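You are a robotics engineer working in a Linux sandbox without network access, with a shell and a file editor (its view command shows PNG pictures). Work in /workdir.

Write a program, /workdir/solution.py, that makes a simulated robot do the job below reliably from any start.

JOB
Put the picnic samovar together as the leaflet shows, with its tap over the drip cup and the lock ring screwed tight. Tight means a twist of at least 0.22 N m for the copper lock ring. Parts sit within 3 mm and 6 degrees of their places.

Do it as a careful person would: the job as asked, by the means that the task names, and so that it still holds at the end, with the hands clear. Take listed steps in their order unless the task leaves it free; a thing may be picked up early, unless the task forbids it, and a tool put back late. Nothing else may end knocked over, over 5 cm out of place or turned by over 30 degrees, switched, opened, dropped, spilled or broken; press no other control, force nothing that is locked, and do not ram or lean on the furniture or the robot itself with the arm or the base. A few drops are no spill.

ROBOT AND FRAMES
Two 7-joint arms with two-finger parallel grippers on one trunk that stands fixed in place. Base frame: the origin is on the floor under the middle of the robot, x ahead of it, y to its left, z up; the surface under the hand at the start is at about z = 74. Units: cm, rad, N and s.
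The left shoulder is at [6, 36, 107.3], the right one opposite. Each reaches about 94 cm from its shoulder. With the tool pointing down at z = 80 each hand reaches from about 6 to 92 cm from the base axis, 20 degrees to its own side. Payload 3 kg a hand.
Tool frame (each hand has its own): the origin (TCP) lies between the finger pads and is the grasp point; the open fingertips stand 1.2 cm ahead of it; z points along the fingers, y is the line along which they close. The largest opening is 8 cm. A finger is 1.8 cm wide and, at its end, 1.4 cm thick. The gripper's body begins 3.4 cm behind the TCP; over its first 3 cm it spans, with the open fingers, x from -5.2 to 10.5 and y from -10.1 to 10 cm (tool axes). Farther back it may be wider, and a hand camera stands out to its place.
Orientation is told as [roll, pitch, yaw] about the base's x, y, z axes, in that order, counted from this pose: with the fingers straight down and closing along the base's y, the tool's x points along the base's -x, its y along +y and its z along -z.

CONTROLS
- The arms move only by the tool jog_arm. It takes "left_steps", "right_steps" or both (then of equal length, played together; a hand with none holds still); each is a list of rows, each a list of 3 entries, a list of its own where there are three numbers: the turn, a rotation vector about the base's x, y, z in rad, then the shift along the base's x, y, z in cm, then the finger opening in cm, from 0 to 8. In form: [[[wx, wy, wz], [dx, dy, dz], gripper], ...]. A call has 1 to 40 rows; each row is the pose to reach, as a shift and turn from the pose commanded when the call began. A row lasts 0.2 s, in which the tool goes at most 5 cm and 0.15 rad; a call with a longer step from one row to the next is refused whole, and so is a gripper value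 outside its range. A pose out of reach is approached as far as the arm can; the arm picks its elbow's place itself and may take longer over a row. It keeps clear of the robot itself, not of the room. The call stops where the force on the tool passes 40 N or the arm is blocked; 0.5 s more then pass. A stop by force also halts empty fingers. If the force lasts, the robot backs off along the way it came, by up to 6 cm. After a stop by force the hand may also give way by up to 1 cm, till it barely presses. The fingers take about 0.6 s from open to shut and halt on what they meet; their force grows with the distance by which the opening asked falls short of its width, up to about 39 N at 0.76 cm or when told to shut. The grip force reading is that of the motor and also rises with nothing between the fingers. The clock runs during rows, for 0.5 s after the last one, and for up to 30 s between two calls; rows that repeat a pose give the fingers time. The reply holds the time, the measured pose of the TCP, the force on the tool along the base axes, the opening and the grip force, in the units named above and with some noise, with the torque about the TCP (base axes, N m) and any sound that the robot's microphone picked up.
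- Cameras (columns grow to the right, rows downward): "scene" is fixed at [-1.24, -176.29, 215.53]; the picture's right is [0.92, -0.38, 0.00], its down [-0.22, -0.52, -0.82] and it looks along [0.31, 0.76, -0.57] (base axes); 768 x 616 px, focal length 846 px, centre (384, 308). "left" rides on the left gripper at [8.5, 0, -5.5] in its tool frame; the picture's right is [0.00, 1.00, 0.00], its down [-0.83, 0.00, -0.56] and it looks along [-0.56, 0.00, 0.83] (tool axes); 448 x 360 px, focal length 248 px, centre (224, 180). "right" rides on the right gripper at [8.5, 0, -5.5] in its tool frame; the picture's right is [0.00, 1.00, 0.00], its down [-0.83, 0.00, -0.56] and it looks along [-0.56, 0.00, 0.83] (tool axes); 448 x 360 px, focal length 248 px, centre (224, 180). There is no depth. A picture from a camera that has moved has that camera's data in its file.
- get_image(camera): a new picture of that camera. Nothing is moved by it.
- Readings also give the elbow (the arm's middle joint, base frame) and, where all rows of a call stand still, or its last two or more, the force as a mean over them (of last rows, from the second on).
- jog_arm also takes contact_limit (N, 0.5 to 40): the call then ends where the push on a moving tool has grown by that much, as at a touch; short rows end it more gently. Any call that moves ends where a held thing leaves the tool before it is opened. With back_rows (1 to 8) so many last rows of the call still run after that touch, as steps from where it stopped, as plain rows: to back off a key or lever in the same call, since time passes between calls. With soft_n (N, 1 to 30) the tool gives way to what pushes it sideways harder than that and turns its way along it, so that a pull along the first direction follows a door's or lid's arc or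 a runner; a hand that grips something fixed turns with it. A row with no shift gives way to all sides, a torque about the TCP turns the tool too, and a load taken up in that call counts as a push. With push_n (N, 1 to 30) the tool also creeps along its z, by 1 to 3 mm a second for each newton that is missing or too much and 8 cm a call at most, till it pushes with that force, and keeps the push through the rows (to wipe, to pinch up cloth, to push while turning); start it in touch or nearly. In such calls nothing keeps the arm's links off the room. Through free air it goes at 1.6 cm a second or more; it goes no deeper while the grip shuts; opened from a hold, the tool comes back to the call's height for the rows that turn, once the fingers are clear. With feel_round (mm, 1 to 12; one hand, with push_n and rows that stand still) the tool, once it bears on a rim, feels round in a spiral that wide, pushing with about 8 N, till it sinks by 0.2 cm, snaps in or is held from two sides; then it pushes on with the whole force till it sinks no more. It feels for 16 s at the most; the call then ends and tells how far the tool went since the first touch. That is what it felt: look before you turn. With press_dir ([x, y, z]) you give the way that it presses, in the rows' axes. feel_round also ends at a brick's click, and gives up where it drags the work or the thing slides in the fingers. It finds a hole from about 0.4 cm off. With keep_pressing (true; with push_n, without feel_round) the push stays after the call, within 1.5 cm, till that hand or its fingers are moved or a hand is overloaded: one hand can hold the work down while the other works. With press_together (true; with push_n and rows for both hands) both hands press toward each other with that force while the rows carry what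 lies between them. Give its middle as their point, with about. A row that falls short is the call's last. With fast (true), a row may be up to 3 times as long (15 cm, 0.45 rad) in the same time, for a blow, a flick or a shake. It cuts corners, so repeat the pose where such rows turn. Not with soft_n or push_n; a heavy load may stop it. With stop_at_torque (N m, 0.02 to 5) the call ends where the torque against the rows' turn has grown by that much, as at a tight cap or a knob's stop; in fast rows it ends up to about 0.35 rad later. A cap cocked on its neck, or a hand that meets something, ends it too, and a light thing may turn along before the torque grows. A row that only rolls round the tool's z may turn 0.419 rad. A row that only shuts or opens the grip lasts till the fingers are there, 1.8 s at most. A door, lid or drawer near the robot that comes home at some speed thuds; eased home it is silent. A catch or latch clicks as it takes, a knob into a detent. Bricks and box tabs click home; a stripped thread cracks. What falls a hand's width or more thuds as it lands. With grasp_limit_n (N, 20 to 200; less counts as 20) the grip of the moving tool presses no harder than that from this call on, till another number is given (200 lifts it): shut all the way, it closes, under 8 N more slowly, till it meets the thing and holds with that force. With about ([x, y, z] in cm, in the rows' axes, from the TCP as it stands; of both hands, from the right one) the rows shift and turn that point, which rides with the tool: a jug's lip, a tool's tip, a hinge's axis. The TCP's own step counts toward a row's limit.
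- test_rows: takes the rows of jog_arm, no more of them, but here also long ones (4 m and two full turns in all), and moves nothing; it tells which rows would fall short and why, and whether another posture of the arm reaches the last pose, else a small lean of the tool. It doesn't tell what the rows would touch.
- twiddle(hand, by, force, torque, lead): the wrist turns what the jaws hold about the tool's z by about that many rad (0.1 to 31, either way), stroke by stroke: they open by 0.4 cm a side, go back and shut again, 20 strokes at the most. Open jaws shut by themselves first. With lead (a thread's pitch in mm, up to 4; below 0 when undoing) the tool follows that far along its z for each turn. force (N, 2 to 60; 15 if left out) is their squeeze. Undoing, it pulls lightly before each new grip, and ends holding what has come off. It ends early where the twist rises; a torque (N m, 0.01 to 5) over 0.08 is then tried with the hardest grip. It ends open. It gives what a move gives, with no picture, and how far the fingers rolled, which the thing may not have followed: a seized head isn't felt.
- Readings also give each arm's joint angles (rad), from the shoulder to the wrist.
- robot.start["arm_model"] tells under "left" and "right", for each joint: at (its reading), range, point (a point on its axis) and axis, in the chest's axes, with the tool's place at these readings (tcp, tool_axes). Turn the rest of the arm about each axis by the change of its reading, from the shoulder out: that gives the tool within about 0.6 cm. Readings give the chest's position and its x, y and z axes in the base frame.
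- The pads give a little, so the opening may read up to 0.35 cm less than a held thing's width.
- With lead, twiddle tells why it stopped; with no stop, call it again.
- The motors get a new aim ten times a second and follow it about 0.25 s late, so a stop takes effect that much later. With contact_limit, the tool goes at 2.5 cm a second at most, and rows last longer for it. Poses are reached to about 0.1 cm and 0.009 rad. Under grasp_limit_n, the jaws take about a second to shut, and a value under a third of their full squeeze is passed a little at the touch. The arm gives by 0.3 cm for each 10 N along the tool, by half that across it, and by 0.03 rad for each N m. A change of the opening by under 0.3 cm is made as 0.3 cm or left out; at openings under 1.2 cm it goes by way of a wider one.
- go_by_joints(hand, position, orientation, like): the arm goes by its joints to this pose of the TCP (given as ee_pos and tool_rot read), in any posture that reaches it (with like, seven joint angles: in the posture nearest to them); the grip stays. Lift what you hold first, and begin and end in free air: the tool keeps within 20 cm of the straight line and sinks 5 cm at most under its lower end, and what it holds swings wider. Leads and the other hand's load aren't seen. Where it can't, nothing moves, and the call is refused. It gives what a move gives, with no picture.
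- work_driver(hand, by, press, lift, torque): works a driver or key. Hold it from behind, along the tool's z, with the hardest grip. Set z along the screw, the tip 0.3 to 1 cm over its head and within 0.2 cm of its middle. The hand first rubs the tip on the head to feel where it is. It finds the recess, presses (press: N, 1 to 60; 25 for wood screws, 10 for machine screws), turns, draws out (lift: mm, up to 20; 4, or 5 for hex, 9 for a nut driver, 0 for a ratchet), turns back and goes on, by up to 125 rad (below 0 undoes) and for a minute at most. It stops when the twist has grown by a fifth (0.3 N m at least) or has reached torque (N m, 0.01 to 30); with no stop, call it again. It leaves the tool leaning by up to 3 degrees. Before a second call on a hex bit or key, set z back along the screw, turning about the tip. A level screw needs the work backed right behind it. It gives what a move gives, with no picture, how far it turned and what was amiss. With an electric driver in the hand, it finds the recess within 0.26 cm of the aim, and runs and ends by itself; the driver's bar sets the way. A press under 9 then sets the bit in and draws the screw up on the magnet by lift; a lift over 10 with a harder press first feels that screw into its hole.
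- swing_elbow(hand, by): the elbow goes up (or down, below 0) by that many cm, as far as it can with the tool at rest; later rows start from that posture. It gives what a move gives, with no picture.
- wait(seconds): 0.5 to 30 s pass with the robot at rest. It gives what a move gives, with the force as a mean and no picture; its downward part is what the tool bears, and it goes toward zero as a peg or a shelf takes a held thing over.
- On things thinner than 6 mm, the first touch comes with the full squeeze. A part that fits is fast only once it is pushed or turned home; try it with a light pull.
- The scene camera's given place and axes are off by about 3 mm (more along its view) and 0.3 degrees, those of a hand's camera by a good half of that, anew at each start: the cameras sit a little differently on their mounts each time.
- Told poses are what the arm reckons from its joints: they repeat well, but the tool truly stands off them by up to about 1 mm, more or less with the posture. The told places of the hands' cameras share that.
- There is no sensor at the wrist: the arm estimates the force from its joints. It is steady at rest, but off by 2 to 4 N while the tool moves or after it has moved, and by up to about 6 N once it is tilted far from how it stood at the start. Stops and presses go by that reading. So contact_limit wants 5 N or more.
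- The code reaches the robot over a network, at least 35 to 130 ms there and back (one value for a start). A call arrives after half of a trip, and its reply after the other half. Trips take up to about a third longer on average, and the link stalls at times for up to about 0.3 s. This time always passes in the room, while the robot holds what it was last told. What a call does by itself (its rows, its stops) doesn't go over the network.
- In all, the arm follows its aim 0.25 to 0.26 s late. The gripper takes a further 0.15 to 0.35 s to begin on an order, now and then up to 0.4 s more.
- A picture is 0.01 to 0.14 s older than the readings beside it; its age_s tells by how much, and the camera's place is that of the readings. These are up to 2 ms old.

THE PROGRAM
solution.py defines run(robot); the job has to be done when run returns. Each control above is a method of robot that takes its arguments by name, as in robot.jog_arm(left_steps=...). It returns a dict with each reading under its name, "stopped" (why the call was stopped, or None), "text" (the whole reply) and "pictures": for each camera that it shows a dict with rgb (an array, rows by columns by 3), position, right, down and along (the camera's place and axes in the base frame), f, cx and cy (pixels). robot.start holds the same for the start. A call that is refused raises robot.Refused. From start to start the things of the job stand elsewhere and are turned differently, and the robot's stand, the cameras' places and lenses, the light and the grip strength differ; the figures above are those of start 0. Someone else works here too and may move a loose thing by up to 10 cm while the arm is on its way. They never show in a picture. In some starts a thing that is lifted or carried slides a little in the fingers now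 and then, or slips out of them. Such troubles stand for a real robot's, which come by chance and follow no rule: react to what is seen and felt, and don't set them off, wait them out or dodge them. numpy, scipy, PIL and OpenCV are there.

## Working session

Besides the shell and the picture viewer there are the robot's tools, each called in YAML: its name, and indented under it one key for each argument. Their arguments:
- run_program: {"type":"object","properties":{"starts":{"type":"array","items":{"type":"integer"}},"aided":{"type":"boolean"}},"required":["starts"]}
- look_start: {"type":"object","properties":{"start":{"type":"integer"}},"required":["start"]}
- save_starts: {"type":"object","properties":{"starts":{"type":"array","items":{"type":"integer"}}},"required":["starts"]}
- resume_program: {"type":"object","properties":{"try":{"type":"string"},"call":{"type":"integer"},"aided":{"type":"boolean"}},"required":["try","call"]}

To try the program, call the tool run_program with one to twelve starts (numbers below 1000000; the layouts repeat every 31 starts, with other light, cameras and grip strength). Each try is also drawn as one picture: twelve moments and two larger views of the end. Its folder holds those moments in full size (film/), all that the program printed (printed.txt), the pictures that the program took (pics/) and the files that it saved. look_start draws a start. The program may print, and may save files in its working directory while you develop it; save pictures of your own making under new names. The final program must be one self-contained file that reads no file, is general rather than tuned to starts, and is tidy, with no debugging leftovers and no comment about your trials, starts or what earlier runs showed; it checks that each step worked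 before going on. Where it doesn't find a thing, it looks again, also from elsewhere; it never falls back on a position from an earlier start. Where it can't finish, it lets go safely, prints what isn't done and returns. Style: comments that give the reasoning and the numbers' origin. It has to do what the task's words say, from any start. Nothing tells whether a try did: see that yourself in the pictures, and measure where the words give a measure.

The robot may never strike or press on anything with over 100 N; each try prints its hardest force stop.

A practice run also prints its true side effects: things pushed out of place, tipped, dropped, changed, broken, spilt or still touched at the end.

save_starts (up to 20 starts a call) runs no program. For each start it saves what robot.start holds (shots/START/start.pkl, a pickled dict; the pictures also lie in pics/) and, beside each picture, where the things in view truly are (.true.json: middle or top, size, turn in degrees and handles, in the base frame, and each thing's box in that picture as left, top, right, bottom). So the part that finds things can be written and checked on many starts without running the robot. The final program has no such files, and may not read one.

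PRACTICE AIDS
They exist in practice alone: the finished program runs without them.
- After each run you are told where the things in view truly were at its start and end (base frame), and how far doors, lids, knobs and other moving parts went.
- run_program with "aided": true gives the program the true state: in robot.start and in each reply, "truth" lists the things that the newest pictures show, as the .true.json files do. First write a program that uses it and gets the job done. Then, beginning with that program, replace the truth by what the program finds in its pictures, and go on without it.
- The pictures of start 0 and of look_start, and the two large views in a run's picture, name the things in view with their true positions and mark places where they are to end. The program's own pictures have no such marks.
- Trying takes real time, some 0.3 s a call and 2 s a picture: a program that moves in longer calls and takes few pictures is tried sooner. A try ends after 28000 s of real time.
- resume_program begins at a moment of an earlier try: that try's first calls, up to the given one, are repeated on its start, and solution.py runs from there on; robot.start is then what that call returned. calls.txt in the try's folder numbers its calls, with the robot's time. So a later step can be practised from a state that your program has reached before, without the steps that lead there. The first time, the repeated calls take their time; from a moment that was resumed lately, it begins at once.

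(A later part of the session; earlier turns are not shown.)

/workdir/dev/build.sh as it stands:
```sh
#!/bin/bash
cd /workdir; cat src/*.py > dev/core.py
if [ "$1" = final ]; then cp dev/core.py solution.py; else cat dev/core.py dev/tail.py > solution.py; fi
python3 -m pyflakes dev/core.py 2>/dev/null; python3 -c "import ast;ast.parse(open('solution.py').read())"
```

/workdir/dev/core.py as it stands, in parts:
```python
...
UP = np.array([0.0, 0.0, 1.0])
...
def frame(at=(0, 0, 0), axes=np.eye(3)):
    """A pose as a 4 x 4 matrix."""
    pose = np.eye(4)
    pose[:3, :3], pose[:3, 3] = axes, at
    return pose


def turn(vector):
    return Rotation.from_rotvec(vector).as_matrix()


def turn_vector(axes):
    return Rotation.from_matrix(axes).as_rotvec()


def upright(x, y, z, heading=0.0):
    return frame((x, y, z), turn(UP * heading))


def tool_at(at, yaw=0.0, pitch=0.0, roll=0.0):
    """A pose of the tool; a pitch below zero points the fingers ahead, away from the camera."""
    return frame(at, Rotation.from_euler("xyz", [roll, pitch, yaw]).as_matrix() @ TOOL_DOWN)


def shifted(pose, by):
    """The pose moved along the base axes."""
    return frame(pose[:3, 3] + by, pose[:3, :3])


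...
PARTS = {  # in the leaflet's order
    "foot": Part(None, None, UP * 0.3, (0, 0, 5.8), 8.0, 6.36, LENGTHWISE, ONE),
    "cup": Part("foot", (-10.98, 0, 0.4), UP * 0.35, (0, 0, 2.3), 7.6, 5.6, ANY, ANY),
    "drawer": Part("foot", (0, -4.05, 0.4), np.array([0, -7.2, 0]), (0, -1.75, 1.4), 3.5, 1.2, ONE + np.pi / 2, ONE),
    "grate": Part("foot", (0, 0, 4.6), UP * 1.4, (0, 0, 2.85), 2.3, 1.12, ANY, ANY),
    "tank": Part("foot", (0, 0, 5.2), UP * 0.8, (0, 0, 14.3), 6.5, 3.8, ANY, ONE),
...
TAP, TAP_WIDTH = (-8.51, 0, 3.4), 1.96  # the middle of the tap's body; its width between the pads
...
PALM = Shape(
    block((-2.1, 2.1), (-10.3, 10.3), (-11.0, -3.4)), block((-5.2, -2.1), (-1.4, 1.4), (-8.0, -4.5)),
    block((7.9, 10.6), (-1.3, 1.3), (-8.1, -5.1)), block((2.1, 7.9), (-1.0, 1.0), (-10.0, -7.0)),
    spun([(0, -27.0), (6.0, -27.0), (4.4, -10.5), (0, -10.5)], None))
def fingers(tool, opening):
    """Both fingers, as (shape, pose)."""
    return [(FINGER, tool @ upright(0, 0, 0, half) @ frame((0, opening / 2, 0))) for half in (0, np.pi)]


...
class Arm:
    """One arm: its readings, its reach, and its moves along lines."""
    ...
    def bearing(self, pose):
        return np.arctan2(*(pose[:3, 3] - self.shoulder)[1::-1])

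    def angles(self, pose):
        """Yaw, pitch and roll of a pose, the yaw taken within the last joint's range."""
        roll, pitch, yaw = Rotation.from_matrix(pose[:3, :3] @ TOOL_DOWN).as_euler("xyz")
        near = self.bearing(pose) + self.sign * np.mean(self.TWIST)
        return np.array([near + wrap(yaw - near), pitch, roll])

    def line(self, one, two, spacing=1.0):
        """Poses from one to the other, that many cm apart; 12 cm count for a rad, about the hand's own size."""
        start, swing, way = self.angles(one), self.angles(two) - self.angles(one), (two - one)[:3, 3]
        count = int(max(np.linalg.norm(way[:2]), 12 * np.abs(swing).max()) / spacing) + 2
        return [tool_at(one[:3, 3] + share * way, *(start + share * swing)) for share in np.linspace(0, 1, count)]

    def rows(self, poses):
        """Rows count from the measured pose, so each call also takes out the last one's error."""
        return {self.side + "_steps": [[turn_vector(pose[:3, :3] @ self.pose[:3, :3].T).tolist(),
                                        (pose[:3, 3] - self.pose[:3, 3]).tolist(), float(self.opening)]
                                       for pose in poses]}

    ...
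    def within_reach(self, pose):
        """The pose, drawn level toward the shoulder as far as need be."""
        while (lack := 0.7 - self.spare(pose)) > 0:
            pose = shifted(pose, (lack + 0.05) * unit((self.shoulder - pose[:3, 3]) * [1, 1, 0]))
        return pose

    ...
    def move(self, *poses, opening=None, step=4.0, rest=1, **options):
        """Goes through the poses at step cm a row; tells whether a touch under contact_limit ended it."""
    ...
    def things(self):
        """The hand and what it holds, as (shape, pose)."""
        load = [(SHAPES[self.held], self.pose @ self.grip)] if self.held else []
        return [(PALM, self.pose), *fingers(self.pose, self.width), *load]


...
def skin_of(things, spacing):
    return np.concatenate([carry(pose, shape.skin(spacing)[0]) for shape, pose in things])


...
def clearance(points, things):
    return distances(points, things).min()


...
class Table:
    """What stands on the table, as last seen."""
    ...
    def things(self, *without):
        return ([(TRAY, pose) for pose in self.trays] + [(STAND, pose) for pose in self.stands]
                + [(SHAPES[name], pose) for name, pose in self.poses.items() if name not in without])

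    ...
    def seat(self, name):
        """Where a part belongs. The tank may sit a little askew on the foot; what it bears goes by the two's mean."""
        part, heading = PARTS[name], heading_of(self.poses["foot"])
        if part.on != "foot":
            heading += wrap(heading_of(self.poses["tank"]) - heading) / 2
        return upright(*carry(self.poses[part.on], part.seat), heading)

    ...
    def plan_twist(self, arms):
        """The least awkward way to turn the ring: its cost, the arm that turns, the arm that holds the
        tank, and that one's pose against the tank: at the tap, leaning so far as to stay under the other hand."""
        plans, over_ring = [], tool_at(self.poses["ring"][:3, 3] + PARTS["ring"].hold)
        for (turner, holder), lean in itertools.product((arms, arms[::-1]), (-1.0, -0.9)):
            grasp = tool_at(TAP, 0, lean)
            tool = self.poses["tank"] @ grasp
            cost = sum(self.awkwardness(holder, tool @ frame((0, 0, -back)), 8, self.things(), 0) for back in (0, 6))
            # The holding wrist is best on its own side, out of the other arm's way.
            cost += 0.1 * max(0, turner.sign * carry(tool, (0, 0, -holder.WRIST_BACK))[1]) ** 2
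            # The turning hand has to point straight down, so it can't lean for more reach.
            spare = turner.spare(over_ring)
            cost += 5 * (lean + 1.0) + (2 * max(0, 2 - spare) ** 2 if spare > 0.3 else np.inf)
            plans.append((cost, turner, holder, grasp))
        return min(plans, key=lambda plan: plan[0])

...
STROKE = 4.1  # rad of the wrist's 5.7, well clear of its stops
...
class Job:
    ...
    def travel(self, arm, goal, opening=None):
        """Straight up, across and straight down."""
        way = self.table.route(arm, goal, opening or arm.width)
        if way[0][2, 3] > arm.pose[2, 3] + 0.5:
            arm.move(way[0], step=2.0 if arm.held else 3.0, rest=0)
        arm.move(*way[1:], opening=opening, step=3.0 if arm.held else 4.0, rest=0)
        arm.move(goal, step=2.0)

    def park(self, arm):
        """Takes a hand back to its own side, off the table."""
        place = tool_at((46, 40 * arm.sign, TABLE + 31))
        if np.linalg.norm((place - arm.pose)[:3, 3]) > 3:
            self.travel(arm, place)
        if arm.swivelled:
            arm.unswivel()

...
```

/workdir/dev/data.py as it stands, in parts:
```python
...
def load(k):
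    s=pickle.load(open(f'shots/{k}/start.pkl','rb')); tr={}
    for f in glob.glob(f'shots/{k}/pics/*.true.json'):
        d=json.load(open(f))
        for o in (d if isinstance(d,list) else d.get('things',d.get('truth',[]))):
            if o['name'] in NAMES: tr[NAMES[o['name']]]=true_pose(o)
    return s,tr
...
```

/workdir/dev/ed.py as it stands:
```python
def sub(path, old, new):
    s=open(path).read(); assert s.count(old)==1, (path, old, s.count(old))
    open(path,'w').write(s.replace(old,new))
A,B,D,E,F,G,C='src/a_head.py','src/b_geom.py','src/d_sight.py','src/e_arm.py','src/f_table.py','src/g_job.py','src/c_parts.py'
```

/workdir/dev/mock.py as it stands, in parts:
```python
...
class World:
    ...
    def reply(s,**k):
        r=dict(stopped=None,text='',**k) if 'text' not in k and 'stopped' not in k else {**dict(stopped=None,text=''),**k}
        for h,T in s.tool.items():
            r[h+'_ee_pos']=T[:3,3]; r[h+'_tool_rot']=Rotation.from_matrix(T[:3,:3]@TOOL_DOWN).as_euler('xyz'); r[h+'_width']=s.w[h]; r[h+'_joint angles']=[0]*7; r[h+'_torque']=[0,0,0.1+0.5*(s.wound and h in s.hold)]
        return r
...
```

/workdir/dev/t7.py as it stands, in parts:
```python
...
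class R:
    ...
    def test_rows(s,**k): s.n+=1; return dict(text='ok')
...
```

run_program:
  starts: [82,85,86,87,88,89]
  aided: true

```text
start 82: the program ran to its end; ended at 741 s after 430 calls; force stops 0; side effects: none; picture: runs/081_start82/film.png
truly, at the start (base frame, cm): samovar foot middle [77.9, 1.0, 77.0], turned -121.0 degrees; ash drawer middle [63.5, -26.5, 75.6], turned -91.0 degrees; samovar tank middle [76.8, 35.7, 82.5], turned -83.0 degrees; iron grate middle [74.2, 22.8, 76.0], turned -83.0 degrees; samovar ring lid middle [81.9, -37.3, 75.9], turned -91.0 degrees; tap key middle [65.2, 21.7, 77.2], turned -83.0 degrees; brass drip cup middle [63.9, 28.6, 75.9], turned -83.0 degrees; samovar crown middle [71.9, -39.1, 76.1], turned -91.0 degrees; blue china cover middle [63.4, -38.5, 76.1], turned -91.0 degrees; blue china pot middle [76.6, -25.0, 77.5], turned -91.0 degrees; copper lock ring middle [62.6, 37.0, 75.2], turned -83.0 degrees; china teapot tray middle [73.5, -31.2, 74.7], turned -91.0 degrees; samovar tank tray middle [74.2, 31.3, 74.9], turned -83.0 degrees; samovar leaflet middle [103.6, -8.0, 87.3], turned -85.0 degrees
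truly, at the end (base frame, cm): samovar foot middle [71.5, 1.6, 77.0], turned -109.0 degrees; ash drawer middle [74.8, -1.8, 75.4], turned -109.0 degrees; samovar tank middle [72.9, 1.1, 87.1], turned -109.0 degrees; samovar ring lid middle [75.7, 0.1, 91.2], turned -51.0 degrees; tap key middle [67.6, 2.9, 84.4], turned -109.0 degrees; brass drip cup middle [65.2, 3.7, 75.7], turned -87.0 degrees; samovar crown middle [71.9, -39.1, 76.1], turned -91.0 degrees; blue china cover middle [63.4, -38.5, 76.1], turned -91.0 degrees; blue china pot middle [76.6, -25.0, 77.5], turned -91.0 degrees; copper lock ring middle [75.7, 0.1, 93.7], turned -115.0 degrees; china teapot tray middle [73.5, -31.2, 74.7], turned -91.0 degrees; samovar tank tray middle [74.2, 31.3, 74.9], turned -83.0 degrees
the left arm was held up: out of reach; trying again
the left arm was held up: out of reach; trying again
the left arm was held up: out of reach; trying again
the left arm was held up: out of reach; trying again
the left arm was held up: out of reach; trying again
the left arm was held up: out of reach; trying again
Not done: tightening the lock ring, placing the crown, placing the pot, placing the cover (the left arm was held up: out of reach)
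calls 430 time 741.2 pictures 93

start 85: the program ran to its end; ended at 721 s after 369 calls; force stops 0; side effects: none; picture: runs/081_start85/film.png
truly, at the start (base frame, cm): samovar foot middle [78.8, -7.0, 77.0], turned -69.0 degrees; ash drawer middle [63.7, -39.7, 75.6], turned -84.0 degrees; samovar tank middle [78.0, 25.2, 82.5], turned -93.0 degrees; iron grate middle [73.3, 12.9, 76.0], turned -93.0 degrees; samovar ring lid middle [83.2, -48.1, 75.9], turned -84.0 degrees; tap key middle [64.3, 13.3, 77.2], turned -93.0 degrees; brass drip cup middle [64.1, 20.3, 75.9], turned -93.0 degrees; samovar crown middle [73.5, -51.2, 76.1], turned -84.0 degrees; blue china cover middle [65.0, -51.7, 76.1], turned -84.0 degrees; blue china pot middle [76.4, -36.6, 77.5], turned -84.0 degrees; copper lock ring middle [64.2, 28.8, 75.2], turned -93.0 degrees; samovar tank tray middle [74.7, 21.3, 74.9], turned -93.0 degrees
truly, at the end (base frame, cm): samovar foot middle [70.2, -3.2, 77.0], turned -68.0 degrees; ash drawer middle [74.9, -3.6, 75.4], turned -68.0 degrees; samovar tank middle [71.5, -2.8, 87.1], turned -69.0 degrees; samovar ring lid middle [74.2, -1.8, 91.2], turned -46.0 degrees; tap key middle [66.3, -4.8, 84.4], turned -68.0 degrees; brass drip cup middle [64.1, -5.8, 75.7], turned -85.0 degrees; samovar crown middle [74.2, -1.7, 95.2], turned -2.0 degrees; blue china cover middle [74.2, -1.6, 102.6], turned -47.0 degrees; blue china pot middle [74.1, -1.4, 98.8], turned -68.0 degrees; copper lock ring middle [74.2, -1.7, 93.1], turned -122.0 degrees
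the foot slipped out of the fingers; trying again
the foot slipped out of the fingers; trying again
the foot slipped out of the fingers; trying again
calls 369 time 720.9 pictures 90

start 86: the program ran to its end; ended at 584 s after 332 calls; force stops 0; side effects: none; picture: runs/081_start86/film.png
truly, at the start (base frame, cm): samovar foot middle [74.5, -3.1, 77.0], turned -85.0 degrees; ash drawer middle [64.3, -25.6, 75.6], turned -80.0 degrees; samovar tank middle [76.7, 35.6, 82.5], turned -90.0 degrees; iron grate middle [72.5, 23.1, 76.0], turned -90.0 degrees; samovar ring lid middle [84.4, -32.7, 75.9], turned -80.0 degrees; tap key middle [63.5, 23.2, 77.2], turned -90.0 degrees; brass drip cup middle [63.0, 30.2, 75.9], turned -90.0 degrees; samovar crown middle [74.9, -36.4, 76.1], turned -80.0 degrees; blue china cover middle [66.5, -37.5, 76.1], turned -80.0 degrees; blue china pot middle [76.8, -21.6, 77.5], turned -80.0 degrees; copper lock ring middle [62.8, 38.7, 75.2], turned -90.0 degrees; samovar tank tray middle [73.6, 31.6, 74.9], turned -90.0 degrees; china teapot tray middle [74.9, -28.3, 74.7], turned -80.0 degrees
truly, at the end (base frame, cm): samovar foot middle [68.6, 3.8, 77.0], turned -98.0 degrees; ash drawer middle [72.4, 1.2, 75.4], turned -98.0 degrees; samovar tank middle [69.9, 3.5, 87.1], turned -98.0 degrees; samovar ring lid middle [72.8, 3.2, 91.2], turned -43.0 degrees; tap key middle [64.3, 4.3, 84.4], turned -98.0 degrees; brass drip cup middle [62.0, 4.7, 75.7], turned -158.0 degrees; samovar crown middle [72.8, 3.2, 95.2], turned 3.0 degrees; blue china cover middle [72.7, 3.2, 102.6], turned -42.0 degrees; blue china pot middle [72.8, 3.4, 98.8], turned -97.0 degrees; copper lock ring middle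 [72.8, 3.1, 93.1], turned -122.0 degrees; china teapot tray middle [74.9, -28.3, 74.7], turned -80.0 degrees
calls 332 time 584.0 pictures 76

start 87: the program ran to its end; ended at 688 s after 362 calls; force stops 0; side effects: none; picture: runs/081_start87/film.png
truly, at the start (base frame, cm): samovar foot middle [80.8, 1.8, 77.0], turned -79.0 degrees; ash drawer middle [66.0, -27.1, 75.6], turned -99.0 degrees; samovar tank middle [77.5, 30.4, 82.5], turned -87.0 degrees; iron grate middle [74.1, 17.7, 76.0], turned -87.0 degrees; samovar ring lid middle [82.6, -40.5, 75.9], turned -99.0 degrees; tap key middle [65.1, 17.2, 77.2], turned -87.0 degrees; brass drip cup middle [64.2, 24.2, 75.9], turned -87.0 degrees; samovar crown middle [72.4, -40.9, 76.1], turned -99.0 degrees; blue china cover middle [64.1, -39.0, 76.1], turned -99.0 degrees; blue china pot middle [79.1, -27.5, 77.5], turned -99.0 degrees; copper lock ring middle [63.4, 32.6, 75.2], turned -87.0 degrees; samovar tank tray middle [74.6, 26.2, 74.9], turned -87.0 degrees; china teapot tray middle [75.2, -33.2, 74.7], turned -99.0 degrees
truly, at the end (base frame, cm): samovar foot middle [71.6, 0.4, 77.0], turned -99.0 degrees; ash drawer middle [75.4, -2.4, 75.4], turned -99.0 degrees; samovar tank middle [73.0, 0.0, 87.1], turned -98.0 degrees; samovar ring lid middle [75.9, -0.5, 91.2], turned -60.0 degrees; tap key middle [67.4, 0.8, 84.4], turned -101.0 degrees; brass drip cup middle [65.0, 1.4, 75.7], turned -80.0 degrees; samovar crown middle [75.8, -0.4, 95.2], turned -122.0 degrees; blue china cover middle [75.7, -0.4, 102.6], turned -77.0 degrees; blue china pot middle [75.7, -0.2, 98.8], turned -98.0 degrees; copper lock ring middle [75.8, -0.4, 93.1], turned -117.0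 degrees; samovar tank tray middle [74.6, 26.2, 74.9], turned -87.0 degrees; china teapot tray middle [75.2, -33.2, 74.7], turned -99.0 degrees
the foot is not where it was; trying again
calls 362 time 688.4 pictures 86

start 88: the program ran to its end; ended at 862 s after 433 calls; force stops 0; side effects: none; picture: runs/081_start88/film.png
truly, at the start (base frame, cm): samovar foot middle [74.3, -0.6, 77.0], turned -75.0 degrees; ash drawer middle [64.0, -22.0, 75.6], turned -91.0 degrees; samovar tank middle [76.2, 37.4, 82.5], turned -87.0 degrees; iron grate middle [72.8, 24.7, 76.0], turned -87.0 degrees; samovar ring lid middle [82.3, -32.9, 75.9], turned -91.0 degrees; tap key middle [63.8, 24.2, 77.2], turned -87.0 degrees; brass drip cup middle [62.9, 31.1, 75.9], turned -87.0 degrees; samovar crown middle [72.3, -34.7, 76.1], turned -91.0 degrees; blue china cover middle [63.8, -34.1, 76.1], turned -91.0 degrees; blue china pot middle [77.0, -20.6, 77.5], turned -91.0 degrees; copper lock ring middle [62.1, 39.6, 75.2], turned -87.0 degrees; samovar tank tray middle [73.3, 33.2, 74.9], turned -87.0 degrees; china teapot tray middle [73.9, -26.7, 74.7], turned -91.0 degrees
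truly, at the end (base frame, cm): samovar foot middle [70.8, 1.6, 77.0], turned -69.0 degrees; ash drawer middle [75.5, 1.1, 75.4], turned -69.0 degrees; samovar tank middle [72.0, 2.2, 87.1], turned -69.0 degrees; samovar ring lid middle [74.8, 3.2, 91.2], turned -38.0 degrees; tap key middle [66.8, 0.2, 84.4], turned -68.0 degrees; brass drip cup middle [64.6, -0.9, 75.7], turned -80.0 degrees; samovar crown middle [74.7, 3.2, 95.2], turned -115.0 degrees; blue china cover middle [74.7, 3.1, 102.6], turned -55.0 degrees; blue china pot middle [74.7, 3.3, 98.8], turned -69.0 degrees; copper lock ring middle [74.7, 3.2, 93.1], turned -118.0 degrees; china teapot tray middle [73.9, -26.7, 74.7], turned -91.0 degrees; samovar tank tray middle [73.3, 33.2, 74.9], turned -87.0 degrees
the foot slipped out of the fingers; trying again
the foot slipped out of the fingers; trying again
the right arm was held up: out of reach; trying again
calls 433 time 861.5 pictures 97

start 89: the program ran to its end; ended at 576 s after 318 calls; force stops 0; side effects: none; picture: runs/081_start89/film.png
truly, at the start (base frame, cm): samovar foot middle [72.4, -12.1, 77.0], turned -72.0 degrees; ash drawer middle [65.7, -37.8, 75.6], turned -92.0 degrees; samovar tank middle [77.3, 23.5, 82.5], turned -83.0 degrees; iron grate middle [74.7, 10.6, 76.0], turned -83.0 degrees; samovar ring lid middle [83.9, -48.9, 75.9], turned -92.0 degrees; tap key middle [65.8, 9.5, 77.2], turned -83.0 degrees; brass drip cup middle [64.4, 16.4, 75.9], turned -83.0 degrees; samovar crown middle [73.9, -50.6, 76.1], turned -92.0 degrees; blue china cover middle [65.4, -49.9, 76.1], turned -92.0 degrees; blue china pot middle [78.8, -36.5, 77.5], turned -92.0 degrees; copper lock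 ring middle [63.1, 24.8, 75.2], turned -83.0 degrees; samovar tank tray middle [74.7, 19.2, 74.9], turned -83.0 degrees; china teapot tray middle [75.6, -42.6, 74.7], turned -92.0 degrees
truly, at the end (base frame, cm): samovar foot middle [67.8, -6.7, 77.0], turned -86.0 degrees; ash drawer middle [72.3, -8.5, 75.4], turned -86.0 degrees; samovar tank middle [69.2, -6.8, 87.1], turned -85.0 degrees; samovar ring lid middle [72.2, -6.5, 91.2], turned -58.0 degrees; tap key middle [63.7, -7.2, 84.4], turned -83.0 degrees; brass drip cup middle [61.2, -7.2, 75.7], turned -93.0 degrees; samovar crown middle [72.1, -6.5, 95.2], turned -12.0 degrees; blue china cover middle [72.0, -6.5, 102.6], turned -57.0 degrees; blue china pot middle [72.1, -6.3, 98.8], turned -85.0 degrees; copper lock ring middle [72.1, -6.5, 93.1], turned -99.0 degrees
calls 318 time 575.7 pictures 76
```

```bash
cd /workdir; for s in 82 88; do echo == $s; awk '/HOLD_TANK/{t=1} t{print} /MISHAP/&&t{exit}' runs/081_start$s/log.txt | cut -c1-250 | head -24; done; for s in 85 86 87 88 89; do echo == $s; grep -E "HOLD_TANK|TWIST|TURN_BACK|CHECK_SEAT (key|tank)" runs/081_start$s/log.txt | cut -c12-80 | tr '\n' '|'; echo; done
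```

```text
== 82
[194   320] HOLD_TANK left  
[195   323]   jog_ l 9  [62.7, 4.52, 96.89] [-0.014, -0.998, -0.337] F [1.2, 0.0, -2.4] w 8.0 0.1   tank=-19[75.61  0.17 79.2 ]t0 key=-19[67.6  2.9 81.8]t0
[196   324]   jog_ l 7  [62.8, 4.48, 96.08] [-0.007, -1.0, -0.332] F [1.6, -0.8, -3.4] w 8.0 0.0   tank=-19[75.61  0.17 79.2 ]t0 key=-19[67.6  2.9 81.8]t0
[196   324] MISHAP in hold_tank the left arm was held up: out of reach
== 88
[225   433] HOLD_TANK right  
[226   436]   jog_ r 9  [61.94, -1.51, 97.2] [0.005, -1.002, 0.345] F [-2.8, 2.0, 0.8] w 8.0 0.1   tank=20[74.7   3.18 79.2 ]t0 key=19[66.7  0.2 81.8]t0
[227   438]   jog_ r 7  [61.93, -1.49, 94.27] [0.005, -1.0, 0.345] F [-1.6, 1.3, 0.4] w 8.0 0.0   tank=20[74.7   3.18 79.2 ]t0 key=19[66.7  0.2 81.8]t0
[227   438] MISHAP in hold_tank the right arm was held up: out of reach
== 85
 CHECK_SEAT tank off [-0.12  0.01  0.  ] askew -2.8| CHECK_SEAT key off [-0.    0.04  0.  ] askew 1.4| CHECK_SEAT tank off [-0.12  0.01 -0.  ] askew -2.3| HOLD_TANK right  | TWIST 0.39| CHECK_SEAT tank off [-0.12  0.01 -0.  ] askew -0.1| CHECK_SEAT key off [0.05 0.04 0.  ] askew 0.9|
== 86
 CHECK_SEAT tank off [-0.11 -0.03  0.  ] askew -0.5| CHECK_SEAT key off [-0.01  0.    0.  ] askew -0.8| CHECK_SEAT tank off [-0.11 -0.03 -0.  ] askew -0.7| HOLD_TANK left  | TWIST 0.34| TWIST 0.23| TWIST 0.6| CHECK_SEAT tank off [-0.11 -0.03 -0.  ] askew -0.8| CHECK_SEAT key off [0.01 0.01 0.  ] askew -0.9|
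== 87
 CHECK_SEAT tank off [-0.12 -0.03  0.  ] askew -1.0| CHECK_SEAT key off [ 0.02 -0.    0.  ] askew -0.5| CHECK_SEAT tank off [-0.12 -0.03 -0.  ] askew -0.8| HOLD_TANK left  | TWIST 0.02| TWIST 0.64| CHECK_SEAT tank off [-0.12 -0.03 -0.  ] askew 0.3| CHECK_SEAT key off [0.03 0.04 0.  ] askew -2.4|
== 88
 CHECK_SEAT tank off [ 0.07 -0.02  0.  ] askew -0.5| CHECK_SEAT key off [-0.04 -0.02  0.  ] askew -1.4| CHECK_SEAT tank off [ 0.07 -0.02  0.  ] askew -0.1| HOLD_TANK right  | CHECK_SEAT tank off [ 0.07 -0.02  0.  ] askew 0.1| HOLD_TANK right  | TWIST 0.28| TWIST 0.54| CHECK_SEAT tank off [ 0.07 -0.02  0.  ] askew -3.1| TURN_BACK tank | HOLD_TANK right  | CHECK_SEAT tank off [ 0.07 -0.02  0.  ] askew -0.1| CHECK_SEAT key off [0.05 0.04 0.  ] askew 5.6| TURN_BACK key | CHECK_SEAT key off [0.05 0.04 0.  ] askew 0.9|
== 89
 CHECK_SEAT tank off [-0.04 -0.07  0.  ] askew -1.0| CHECK_SEAT key off [-0.01  0.08  0.  ] askew 0.6| CHECK_SEAT tank off [-0.04 -0.07  0.  ] askew -1.4| HOLD_TANK right  | TWIST 0.55| CHECK_SEAT tank off [-0.04 -0.07  0.  ] askew 0.7| CHECK_SEAT key off [0.07 0.03 0.  ] askew 2.2|
```

```bash
cd /workdir && cat > dev/probe6.py <<'EOF'

def _probe(self):
    R = self.robot; arm = self.arms[0]
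    print(R.start["left_joint angles"], R.start["left_elbow"])
    print(R.start["arm_model"]["left"]["range"])
    tank = upright(75.61, 0.17, 79.2, np.radians(-19))
    for lean, yaw in ((-1.0, 0), (-0.9, 0), (-0.8, 0), (-0.7, 0), (-1.1, 0), (-1.0, 0.2), (-1.0, -0.2)):
        tool = tank @ tool_at(TAP, yaw, lean)
        way = [p for a, b in ((arm.pose, tool @ frame((0, 0, -6))), (tool @ frame((0, 0, -6)), tool)) for p in arm.line(a, b, 10)[1:]]
        print(lean, yaw, R.test_rows(**arm.rows(way))["text"][:330].replace("\n", " "))
_jrun = _probe
EOF
cat dev/core.py dev/tail.py dev/probe6.py > solution.py
```

```text
(no output)
```

resume_program:
  try: "081_start82"
  call: 196

```text
start 82: the program ran to its end; ended at 325 s after 7 calls; force stops 0; side effects: none; picture: runs/082_start82/film.png
truly, at the start (base frame, cm): samovar foot middle [77.9, 1.0, 77.0], turned -121.0 degrees; ash drawer middle [63.5, -26.5, 75.6], turned -91.0 degrees; samovar tank middle [76.8, 35.7, 82.5], turned -83.0 degrees; iron grate middle [74.2, 22.8, 76.0], turned -83.0 degrees; samovar ring lid middle [81.9, -37.3, 75.9], turned -91.0 degrees; tap key middle [65.2, 21.7, 77.2], turned -83.0 degrees; brass drip cup middle [63.9, 28.6, 75.9], turned -83.0 degrees; samovar crown middle [71.9, -39.1, 76.1], turned -91.0 degrees; blue china cover middle [63.4, -38.5, 76.1], turned -91.0 degrees; blue china pot middle [76.6, -25.0, 77.5], turned -91.0 degrees; copper lock ring middle [62.6, 37.0, 75.2], turned -83.0 degrees; china teapot tray middle [73.5, -31.2, 74.7], turned -91.0 degrees; samovar tank tray middle [74.2, 31.3, 74.9], turned -83.0 degrees; samovar leaflet middle [103.6, -8.0, 87.3], turned -85.0 degrees
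truly, at the end (base frame, cm): samovar foot middle [71.5, 1.6, 77.0], turned -109.0 degrees; ash drawer middle [74.8, -1.8, 75.4], turned -109.0 degrees; samovar tank middle [72.9, 1.1, 87.1], turned -109.0 degrees; iron grate middle [75.6, 0.2, 80.0], turned -132.0 degrees; samovar ring lid middle [75.7, 0.1, 91.2], turned -51.0 degrees; tap key middle [67.6, 2.9, 84.4], turned -109.0 degrees; brass drip cup middle [65.2, 3.7, 75.7], turned -87.0 degrees; samovar crown middle [71.9, -39.1, 76.1], turned -91.0 degrees; blue china cover middle [63.4, -38.5, 76.1], turned -91.0 degrees; blue china pot middle [76.6, -25.0, 77.5], turned -91.0 degrees; copper lock ring middle [75.7, 0.1, 93.7], turned -115.0 degrees; samovar tank tray middle [74.2, 31.3, 74.9], turned -83.0 degrees; china teapot tray middle [73.5, -31.2, 74.7], turned -91.0 degrees; samovar leaflet middle [103.6, -8.0, 87.3], turned -85.0 degrees
[1.171, 0.534, -0.674, 2.323, 0.016, -0.576, 0.386] [19.2, 18.11, 131.21]
[[-2.86234, 2.86234], [-1.72788, 1.72788], [-2.86234, 2.86234], [0.10472, 3.03687], [-2.86234, 2.86234], [-0.57596, 3.12414], [-3.64774, 2.07694]]
-1.0 0 left hand would fall short: row 1, 2 (row 1: joint 6 at its end (1 is at the shoulder); short by 9.9 cm and 0.0 rad; another posture of the arm reaches the last pose)
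-0.9 0 left hand would fall short: row 1 (row 1: joint 6 at its end (1 is at the shoulder); short by 7.5 cm and 0.07 rad; another posture of the arm reaches the last pose)
-0.8 0 every row is in reach
-0.7 0 every row is in reach
-1.1 0 left hand would fall short: row 1, 2 (row 1: joint 6 at its end (1 is at the shoulder); short by 10.6 cm and 0.105 rad; another posture of the arm reaches the last pose)
-1.0 0.2 left hand would fall short: row 1 (row 1: joint 6 at its end (1 is at the shoulder); short by 9.2 cm and 0.192 rad; another posture of the arm reaches the last pose)
-1.0 -0.2 left hand would fall short: row 1, 2 (row 1: joint 6 at its end (1 is at the shoulder); short by 10.1 cm and 0.175 rad; another posture of the arm reaches the last pose)
calls 7 time 0 pictures 0
```

```bash
cd /workdir && cp dev/solution_v2.py solution.py; cat > /tmp/ik.py <<'EOF'
import sys; sys.path.append('/workdir/dev')
import pickle, glob, numpy as np, itertools
from core import *
from scipy.optimize import least_squares
np.set_printoptions(suppress=True, precision=2, linewidth=200)
st=pickle.load(open(sorted(glob.glob('/workdir/shots/*/start.pkl'))[0],'rb'))
M=st['arm_model']['left']; chest=frame(st["chest position"], np.transpose(st["chest axes"]))
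print([pickle.load(open(f,'rb'))["chest position"] for f in sorted(glob.glob('/workdir/shots/*/start.pkl'))[:6]])
def fk(q):
    T=np.eye(4)
    for a,p,d in zip(M['axis'],M['point'],q-np.array(M['at'])):
        T=T@frame(p)@frame(axes=turn(np.array(a)*d))@frame(-np.array(p))
    return chest@T@frame(M['tcp'],np.transpose(M['tool_axes']))
def ik(tool,q3):
    def f(x):
        q=np.r_[x[:2],q3,x[2:]]; P=fk(q); return np.r_[(P-tool)[:3,3],30*turn_vector(P[:3,:3]@tool[:3,:3].T)]
    r=least_squares(f,[0.5,0.5,2.3,0,-0.3,0.3]); return np.r_[r.x[:2],q3,r.x[2:]], r.cost
print(fk(np.array([1.171, 0.534, -0.674, 2.323, 0.016, -0.576, 0.386]))[:3,3])
for x,y,h in ((75.6,0,-0.33),(72,4,-0.1),(77,6,-0.45),(70,-4,-0.4),(74,0,0.1)):
  for lean in (-1.0,-0.8,-0.7,-0.6):
    out=[]
    for q3 in (0,-0.35,-0.7):
        qs=[ik(upright(x,y,79.2,h)@tool_at(TAP,0,lean)@frame((0,0,-b)),q3)[0] for b in (0.5,6.5)]
        out.append(f"q5 {qs[1][4]:5.2f} q6 {qs[0][5]:5.2f} {qs[1][5]:5.2f}")
    print(x,y,h,lean,' | '.join(out))
EOF
python3 /tmp/ik.py
```

```text
[[0.0, -0.01, 107.29], [-0.01, -0.02, 107.31], [-0.0, 0.0, 107.3], [0.02, 0.0, 107.31], [0.01, 0.0, 107.3], [0.01, -0.01, 107.3]]
[62.84  4.46 96.13]
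75.6 0 -0.33 -1.0 q5  0.34 q6 -0.73 -0.80 | q5  0.20 q6 -0.69 -0.76 | q5 -0.01 q6 -0.68 -0.74
75.6 0 -0.33 -0.8 q5  0.48 q6 -0.45 -0.48 | q5  0.11 q6 -0.42 -0.44 | q5 -0.34 q6 -0.46 -0.46
75.6 0 -0.33 -0.7 q5  0.76 q6 -0.30 -0.31 | q5  0.03 q6 -0.28 -0.28 | q5 -0.83 q6 -0.35 -0.31
75.6 0 -0.33 -0.6 q5  1.12 q6 -0.19 -0.19 | q5 -0.49 q6 -0.15 -0.12 | q5 -2.17 q6 -0.43 -0.40
72 4 -0.1 -1.0 q5  0.78 q6 -0.81 -0.86 | q5  0.69 q6 -0.69 -0.73 | q5  0.48 q6 -0.59 -0.62
72 4 -0.1 -0.8 q5  1.02 q6 -0.54 -0.56 | q5  0.83 q6 -0.43 -0.45 | q5  0.36 q6 -0.38 -0.37
72 4 -0.1 -0.7 q5  1.40 q6 -0.41 -0.43 | q5  1.25 q6 -0.28 -0.29 | q5  0.27 q6 -0.26 -0.24
72 4 -0.1 -0.6 q5  2.13 q6 -0.38 -0.41 | q5  1.27 q6 -0.16 -0.20 | q5  1.00 q6 -0.17 -0.02
77 6 -0.45 -1.0 q5 -0.11 q6 -0.77 -0.83 | q5 -0.23 q6 -0.80 -0.86 | q5 -0.35 q6 -0.86 -0.92
77 6 -0.45 -0.8 q5 -0.15 q6 -0.48 -0.50 | q5 -0.45 q6 -0.53 -0.54 | q5 -0.70 q6 -0.63 -0.63
77 6 -0.45 -0.7 q5 -0.22 q6 -0.33 -0.33 | q5 -0.74 q6 -0.39 -0.38 | q5 -1.06 q6 -0.53 -0.50
77 6 -0.45 -0.6 q5 -0.76 q6 -0.17 -0.15 | q5 -2.13 q6 -0.34 -0.33 | q5 -1.69 q6 -0.52 -0.48
70 -4 -0.4 -1.0 q5  0.35 q6 -0.79 -0.86 | q5  0.23 q6 -0.75 -0.81 | q5  0.04 q6 -0.73 -0.78
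70 -4 -0.4 -0.8 q5  0.47 q6 -0.51 -0.53 | q5  0.17 q6 -0.48 -0.49 | q5 -0.22 q6 -0.50 -0.50
70 -4 -0.4 -0.7 q5  0.66 q6 -0.36 -0.36 | q5  0.13 q6 -0.34 -0.33 | q5 -0.52 q6 -0.38 -0.35
70 -4 -0.4 -0.6 q5  1.46 q6 -0.21 -0.22 | q5 -0.01 q6 -0.19 -0.16 | q5 -2.08 q6 -0.35 -0.33
74 0 0.1 -1.0 q5  1.41 q6 -0.77 -0.82 | q5  1.59 q6 -0.57 -0.61 | q5  2.01 q6 -0.37 -0.39
74 0 0.1 -0.8 q5  1.82 q6 -0.64 -0.67 | q5  2.20 q6 -0.50 -0.52 | q5  2.83 q6 -0.45 -0.44
74 0 0.1 -0.7 q5  2.11 q6 -0.64 -0.66 | q5  2.55 q6 -0.56 -0.56 | q5  3.11 q6 -0.54 -0.52
74 0 0.1 -0.6 q5  2.39 q6 -0.70 -0.70 | q5  2.82 q6 -0.19 -0.64 | q5  3.31 q6 -0.65 -0.64
```

```bash
cd /workdir && python3 - <<'EOF'
import sys; sys.path.append('/workdir/dev')
from ed import *
sub(F, '''        tank, and that one's pose against the tank: at the tap, leaning so far as to stay under the other hand."""
        plans, over_ring = [], tool_at(self.poses["ring"][:3, 3] + PARTS["ring"].hold)
        for (turner, holder), lean in itertools.product((arms, arms[::-1]), (-1.0, -0.9)):
            grasp = tool_at(TAP, 0, lean)
            tool = self.poses["tank"] @ grasp
            cost = sum(''', '''        tank, and that one's pose against the tank.

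        It has the tap between the front halves of its pads. With less lean its wrist would come within 4 cm
        of the turning hand; with 0.1 rad more its sixth joint would be at its stop."""
        grasp = tool_at(TAP, pitch=-0.75) @ frame((0, 0, -0.6))
        tool, over_ring = self.poses["tank"] @ grasp, tool_at(self.poses["ring"][:3, 3] + PARTS["ring"].hold)
        plans = []
        for turner, holder in (arms, arms[::-1]):
            cost = sum(''')
sub(F, '''            cost += 5 * (lean + 1.0) + (2 * max(0, 2 - spare) ** 2 if spare > 0.3 else np.inf)
''', '''            cost += 2 * max(0, 2 - spare) ** 2 if spare > 0.3 else np.inf
''')
EOF
sh dev/build.sh; awk 'length>121' dev/core.py
cat > dev/probe7.py <<'EOF'

def _probe(self):
    R = self.robot; T = self.table; rng = np.random.default_rng(3)
    T.trays = [upright(74.2, 31.3, 74, 0.12), upright(73.5, -31.2, 74, 0)]
    q = {}
    _read = Arm.read
    def read(arm, reply):
        q[arm.side] = reply[arm.side + "_joint angles"]; return _read(arm, reply)
    Arm.read = read
    done = 0
    while done < 22:
        x, y, h = rng.uniform(70, 77), rng.uniform(-7, 7), rng.uniform(-0.48, 0.48)
        if done == 0: x, y, h = 75.6, 0.17, -0.33
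        if done == 1: x, y, h = 74.7, 3.2, 0.35
        T.poses = dict(foot=upright(x, y, 74, h), pot=upright(76.6, -25, 74.6, 0), crown=upright(72, -39, 74.6, 0), cover=upright(63.4, -38.5, 74.6, 0))
        for name in ("cup", "drawer", "grate", "tank", "key", "lid", "ring"): T.poses[name] = T.seat(name)
        cost, arm, holder, grasp = T.plan_twist(self.arms)
        if cost > 20: continue
        done += 1; tool = T.poses["tank"] @ grasp; note = ""; qs = None
        try:
            self.travel(holder, tool @ frame((0, 0, -6)), opening=8); q0 = q[holder.side][5]
            holder.move(tool, step=1.5); qs = q[holder.side][2:6]
            first = arm.bearing(T.poses["ring"]) + arm.sign * np.mean(arm.TWIST) + STROKE / 2
            def at(angle, height=0.0): return tool_at(T.poses["ring"][:3, 3] + PARTS["ring"].hold + UP * (height - 0.6), first - angle)
            self.travel(arm, arm.within_reach(at(0, 6)), opening=7.5)
            arm.move(at(0), step=2)
            arm.move(*(at(a) for a in np.linspace(0, STROKE, 5)[1:]), step=10, fast=True)
            note = f"err {np.linalg.norm((arm.pose - at(STROKE))[:3, 3]):.2f} {first - arm.angles(arm.pose)[0]:.2f} q0 {q0}"
            arm.move(arm.within_reach(shifted(arm.pose, UP * 6)))
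        except Mishap as e: note = str(e)
        try:
            holder.move(holder.pose @ frame((0, 0, -6)), step=3, rest=0); self.park(holder); self.park(arm)
        except Mishap as e: note += " BACK " + str(e)
        print(f"{x:.1f} {y:.1f} {h:.2f} {holder.side} c{cost:.1f} tw {holder.sign * (h - holder.bearing(tool)):.2f}", qs, note)
_jrun = _probe
EOF
cat dev/core.py dev/tail.py dev/probe7.py > solution.py
python3 - <<'EOF'
import sys; sys.path.append('/workdir/dev')
from core import *
for spin in np.arange(0,180,15):
    T=Table(); T.poses=dict(foot=upright(74,0,74,0))
    for name in ("cup", "drawer", "grate", "tank", "key", "lid", "ring"): T.poses[name] = T.seat(name)
    T.poses['key']=T.poses['key']@upright(0,0,0,np.radians(spin))
    tool=T.poses['tank']@tool_at(TAP, pitch=-0.75) @ frame((0, 0, -0.6))
    print(spin, round(clearance(skin_of([(PALM,tool)],0.2),T.things()),2), round(clearance(skin_of([(PALM,tool)],0.8),T.things()),2), round(clearance(skin_of(fingers(tool,1.96),0.2),T.things('tank')),2), end=' | ')
EOF
```

```text
0 0.95 0.95 0.24 | 15 0.65 0.7 0.24 | 30 0.51 0.57 0.24 | 45 0.46 0.45 0.24 | 60 0.43 0.45 0.24 | 75 0.43 0.43 0.24 | 90 0.49 0.5 0.24 | 105 0.43 0.52 0.24 | 120 0.43 0.45 0.24 | 135 0.46 0.6 0.24 | 150 0.51 0.57 0.24 | 165 0.65 0.7 0.24 | 
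```

resume_program:
  try: "078_start82"
  call: 216

```text
start 82: the program ran to its end; ended at 1088 s after 318 calls; force stops 0; side effects: none; picture: runs/083_start82/film.png
truly, at the start (base frame, cm): samovar foot middle [77.9, 1.0, 77.0], turned -121.0 degrees; ash drawer middle [63.5, -26.5, 75.6], turned -91.0 degrees; samovar tank middle [76.8, 35.7, 82.5], turned -83.0 degrees; iron grate middle [74.2, 22.8, 76.0], turned -83.0 degrees; samovar ring lid middle [81.9, -37.3, 75.9], turned -91.0 degrees; tap key middle [65.2, 21.7, 77.2], turned -83.0 degrees; brass drip cup middle [63.9, 28.6, 75.9], turned -83.0 degrees; samovar crown middle [71.9, -39.1, 76.1], turned -91.0 degrees; blue china cover middle [63.4, -38.5, 76.1], turned -91.0 degrees; blue china pot middle [76.6, -25.0, 77.5], turned -91.0 degrees; copper lock ring middle [62.6, 37.0, 75.2], turned -83.0 degrees; china teapot tray middle [73.5, -31.2, 74.7], turned -91.0 degrees; samovar tank tray middle [74.2, 31.3, 74.9], turned -83.0 degrees; samovar leaflet middle [103.6, -8.0, 87.3], turned -85.0 degrees
truly, at the end (base frame, cm): samovar foot middle [72.1, 3.5, 77.0], turned -106.0 degrees; ash drawer middle [75.5, 0.3, 75.4], turned -106.0 degrees; samovar tank middle [99.1, -0.5, 78.1], turned -16.0 degrees; iron grate middle [76.2, 2.5, 80.0], turned -118.0 degrees; samovar ring lid middle [97.8, -5.7, 77.8], turned -76.0 degrees; tap key middle [101.9, -5.2, 74.8], turned 154.0 degrees; brass drip cup middle [65.4, 5.4, 75.7], turned -71.0 degrees; samovar crown middle [71.9, -39.1, 76.1], turned -91.0 degrees; blue china cover middle [63.4, -38.5, 76.1], turned -91.0 degrees; blue china pot middle [76.6, -25.0, 77.5], turned -91.0 degrees; copper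 lock ring middle [97.8, -7.5, 76.6], turned -11.0 degrees; china teapot tray middle [73.5, -31.2, 74.7], turned -91.0 degrees; samovar tank tray middle [74.2, 31.3, 74.9], turned -83.0 degrees
75.6 0.2 -0.33 left c3.4 tw 0.16 [-0.784, 1.918, -0.831, -0.424] err 0.02 4.10 q0 -0.456
74.7 3.2 0.35 right c3.3 tw 0.19 [0.389, 1.756, -2.049, 0.26] err 0.09 4.11 q0 0.162
73.4 -4.8 0.23 right c3.8 tw 0.24 [0.726, 1.969, -2.169, 0.476] err 0.06 4.10 q0 0.443
70.8 -1.5 0.02 right c3.6 tw 0.53 [2.327, 2.143, -0.08, -0.199] err 0.10 4.10 q0 -0.169
73.0 1.2 0.23 right c3.4 tw 0.31 [0.737, 1.894, -2.07, 0.555] err 0.05 4.10 q0 0.531
76.7 -3.0 0.14 left c7.7 tw 0.72 [0.223, 1.639, -1.496, 0.6] err 0.08 4.10 q0 0.635
74.9 -2.9 -0.48 left c3.3 tw 0.04 [-0.428, 1.953, -0.555, -0.394] err 0.03 4.10 q0 -0.415
76.8 -2.8 -0.18 left c3.4 tw 0.36 [0.216, 1.703, -1.812, 0.314] err 0.04 4.10 q0 0.318
76.2 1.2 -0.03 right c4.0 tw 0.58 [0.206, 1.735, -1.646, 0.471] err 0.10 4.10 q0 0.496
75.4 -6.6 0.20 left c16.3 tw 0.83 [2.208, 1.644, 0.431, 0.305] err 0.09 4.10 q0 0.305
72.6 -5.7 0.15 right c3.7 tw 0.31 [0.667, 2.002, -2.14, 0.489] err 0.05 4.10 q0 0.429
76.5 -4.1 0.12 left c8.6 tw 0.71 [0.215, 1.627, -1.489, 0.602] err 0.04 4.10 q0 0.634
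72.1 3.4 0.21 right c3.4 tw 0.37 [0.23, 1.834, -1.918, 0.321] err 0.04 4.10 q0 0.325
71.5 4.6 0.15 right c3.6 tw 0.45 [0.33, 1.84, -1.854, 0.447] err 0.04 4.10 q0 0.433
74.8 4.5 -0.07 right c7.4 tw 0.67 [0.286, 1.7, -1.592, 0.585] err 0.07 4.10 q0 0.62
75.9 -1.5 -0.02 left c3.7 tw 0.53 [2.429, 1.911, 0.201, -0.093] err 0.11 4.10 q0 -0.086
71.0 2.8 -0.20 left c3.4 tw 0.31 [2.517, 2.208, -0.065, -0.393] err 0.04 4.10 q0 -0.374
76.1 -3.1 0.06 left c5.7 tw 0.63 [2.356, 1.827, 0.187, 0.038] err 0.17 4.10 q0 0.056
72.8 1.6 -0.29 left c3.3 tw 0.21 [2.688, 2.147, -0.031, -0.407] err 0.08 4.11 q0 -0.401
71.3 3.5 0.24 right c3.4 tw 0.34 [0.321, 1.866, -2.004, 0.351] err 0.11 4.11 q0 0.34
74.0 5.9 -0.28 left c8.3 tw 0.15 [0.674, 1.948, -2.232, 0.38] err 0.07 4.10 q0 0.267
74.4 1.5 0.45 right c3.3 tw 0.06 [-0.199, 2.046, -0.14, -0.389] err 0.05 4.10 q0 -0.393
calls 318 time 1088.3 pictures 0
```

```bash
cd /workdir && sh dev/build.sh final; for s in 85 88; do grep -n -B5 "MISHAP in \(shift\|grasp\)" runs/081_start$s/log.txt | grep -v "fit\|look" | cut -c1-230 | head -18; grep "PLAN foot" runs/081_start$s/log.txt | cut -c1-200; done
```

```text
77-[ 20    57]     watch cup:0.28/0.3 foot:0.60/0.8 tank:0.44/0.4 key:0.66/0.4
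78-[ 21    59]   jog_ r 3  [82.5, -5.62, 80.07] [-0.007, -0.302, 1.417] F [0.3, -2.4, 0.7] w 6.38 23.9   tank=-3[80.87 25.05 74.6 ]t0 key=-3[64.3 13.3 74.6]t0
79-[ 22    60]   jog_ r 3  [82.42, -5.55, 81.14] [-0.003, -0.302, 1.414] F [0.6, 1.4, -12.5] w 6.38 24.3   tank=-3[80.87 25.05 74.6 ]t0 key=-3[64.3 13.3 74.6]t0
80-[ 22    60] WAY_OUT [0. 0. 0.]
81-[ 23    62]   jog_ r 10  [76.57, -2.14, 82.3] [-0.014, -0.302, 1.323] F [0.3, -0.9, -1.6] w 0.0 16.6 stopped in row 8 (right hand): the held thing left the tool; the commanded pose is now the measured one  tank=-3[80.87 25.05 7
82:[ 23    62] MISHAP in shift the foot slipped out of the fingers
--
137-[ 43   115]     watch foot:0.69/0.8
138-[ 44   117]   jog_ l 3  [77.98, -2.49, 79.91] [0.0, -0.197, -0.555] F [-1.0, -2.3, -0.7] w 6.38 24.1   tank=-3[80.87 25.05 74.6 ]t0 key=-3[64.3 13.3 74.6]t0
139-[ 45   118]   jog_ l 3  [77.96, -2.43, 81.0] [-0.002, -0.196, -0.553] F [-1.7, 0.0, -10.8] w 6.38 23.8   tank=-3[80.87 25.05 74.6 ]t0 key=-3[64.3 13.3 74.6]t0
140-[ 45   118] WAY_OUT [0. 0. 0.]
141-[ 46   120]   jog_ l 10  [75.09, -1.22, 82.36] [0.0, -0.202, -0.78] F [-0.1, -2.0, -2.9] w 3.78 0.0 stopped in row 9 (left hand): the held thing left the tool; the commanded pose is now the measured one  tank=-3[80.87 25.05 74
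142:[ 46   120] MISHAP in shift the foot slipped out of the fingers
--
199-[ 68   179]     watch foot:0.70/0.8
200-[ 69   181]   jog_ l 3  [75.73, -1.56, 79.85] [-0.005, -0.097, -0.508] F [-3.3, -2.3, -0.2] w 6.38 23.8   tank=-3[80.87 25.05 74.6 ]t0 key=-3[64.3 13.3 74.6]t0
201-[ 70   182]   jog_ l 3  [75.74, -1.53, 81.3] [-0.005, -0.096, -0.506] F [-2.2, 0.3, -11.8] w 6.38 24.1   tank=-3[80.87 25.05 74.6 ]t0 key=-3[64.3 13.3 74.6]t0
202-[ 70   182] WAY_OUT [0. 0. 0.]
[ 11    13] PLAN foot cost 4.9 right grasp [ 1.42 -0.3  -0.  ] w6.36 put [ 1.3 -0.3  0. ] goal [75.1  -1.06 74.  ] h14.3 t0.0
[ 36    79] PLAN foot cost 1.5 left grasp [-0.56 -0.2   0.  ] w6.36 put [-0.8 -0.2  0. ] goal [74.82 -1.03 74.  ] h14.0 t0.0
[ 61   144] PLAN foot cost 0.7 left grasp [-0.52 -0.1   0.  ] w6.36 put [-0.88 -0.1   0.  ] goal [74.08 -1.59 74.  ] h9.7 t0.0
81-[ 18    54]     watch foot:0.68/0.8
82-[ 19    56]   jog_ l 3  [78.46, 0.43, 79.96] [0.002, -0.1, -0.78] F [1.4, 0.5, 1.0] w 6.39 24.3   tank=3[79.07 37.55 74.6 ]t0 key=3[63.8 24.2 74.6]t0
83-[ 20    58]   jog_ l 3  [78.46, 0.49, 81.0] [-0.002, -0.105, -0.777] F [2.2, -1.2, -12.5] w 6.38 23.8   tank=3[79.07 37.55 74.6 ]t0 key=3[63.8 24.2 74.6]t0
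84-[ 20    58] WAY_OUT [0. 0. 0.]
85-[ 21    60]   jog_ l 14  [75.37, 2.72, 81.97] [0.009, -0.103, -0.974] F [1.1, -1.3, -0.4] w 0.0 16.3 stopped in row 7 (left hand): the held thing left the tool; the commanded pose is now the measured one  tank=3[79.07 37.55 74.
86:[ 21    60] MISHAP in shift the foot slipped out of the fingers
--
143-[ 43   121]     watch foot:0.77/0.8
144-[ 44   123]   jog_ l 3  [76.25, 2.16, 79.77] [-0.003, 0.003, -0.663] F [-0.2, 2.3, -2.1] w 6.37 23.9   tank=3[79.07 37.55 74.6 ]t0 key=3[63.8 24.2 74.6]t0
145-[ 45   124]   jog_ l 3  [76.23, 2.13, 80.97] [-0.005, 0.005, -0.663] F [-1.7, 1.1, -14.8] w 6.38 24.0   tank=3[79.07 37.55 74.6 ]t0 key=3[63.8 24.2 74.6]t0
146-[ 45   124] WAY_OUT [0. 0. 0.]
147-[ 46   128]   jog_ l 18  [74.42, 3.12, 81.88] [-0.004, 0.002, -0.976] F [1.6, 0.9, -0.5] w 0.0 18.9 stopped in row 11 (left hand): the held thing left the tool; the commanded pose is now the measured one  tank=3[79.07 37.55 74
148:[ 46   128] MISHAP in shift the foot slipped out of the fingers
[ 11    14] PLAN foot cost 1.6 left grasp [-0.79 -0.1   0.  ] w6.36 put [-1.15 -0.1  -0.  ] goal [72.49  4.92 74.  ] h-5.8 t0.0
[ 36    82] PLAN foot cost 0.5 left grasp [-0.67 -0.   -0.  ] w6.36 put [-1.15  0.    0.  ] goal [73.33  3.67 74.  ] h-5.9 t0.0
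```

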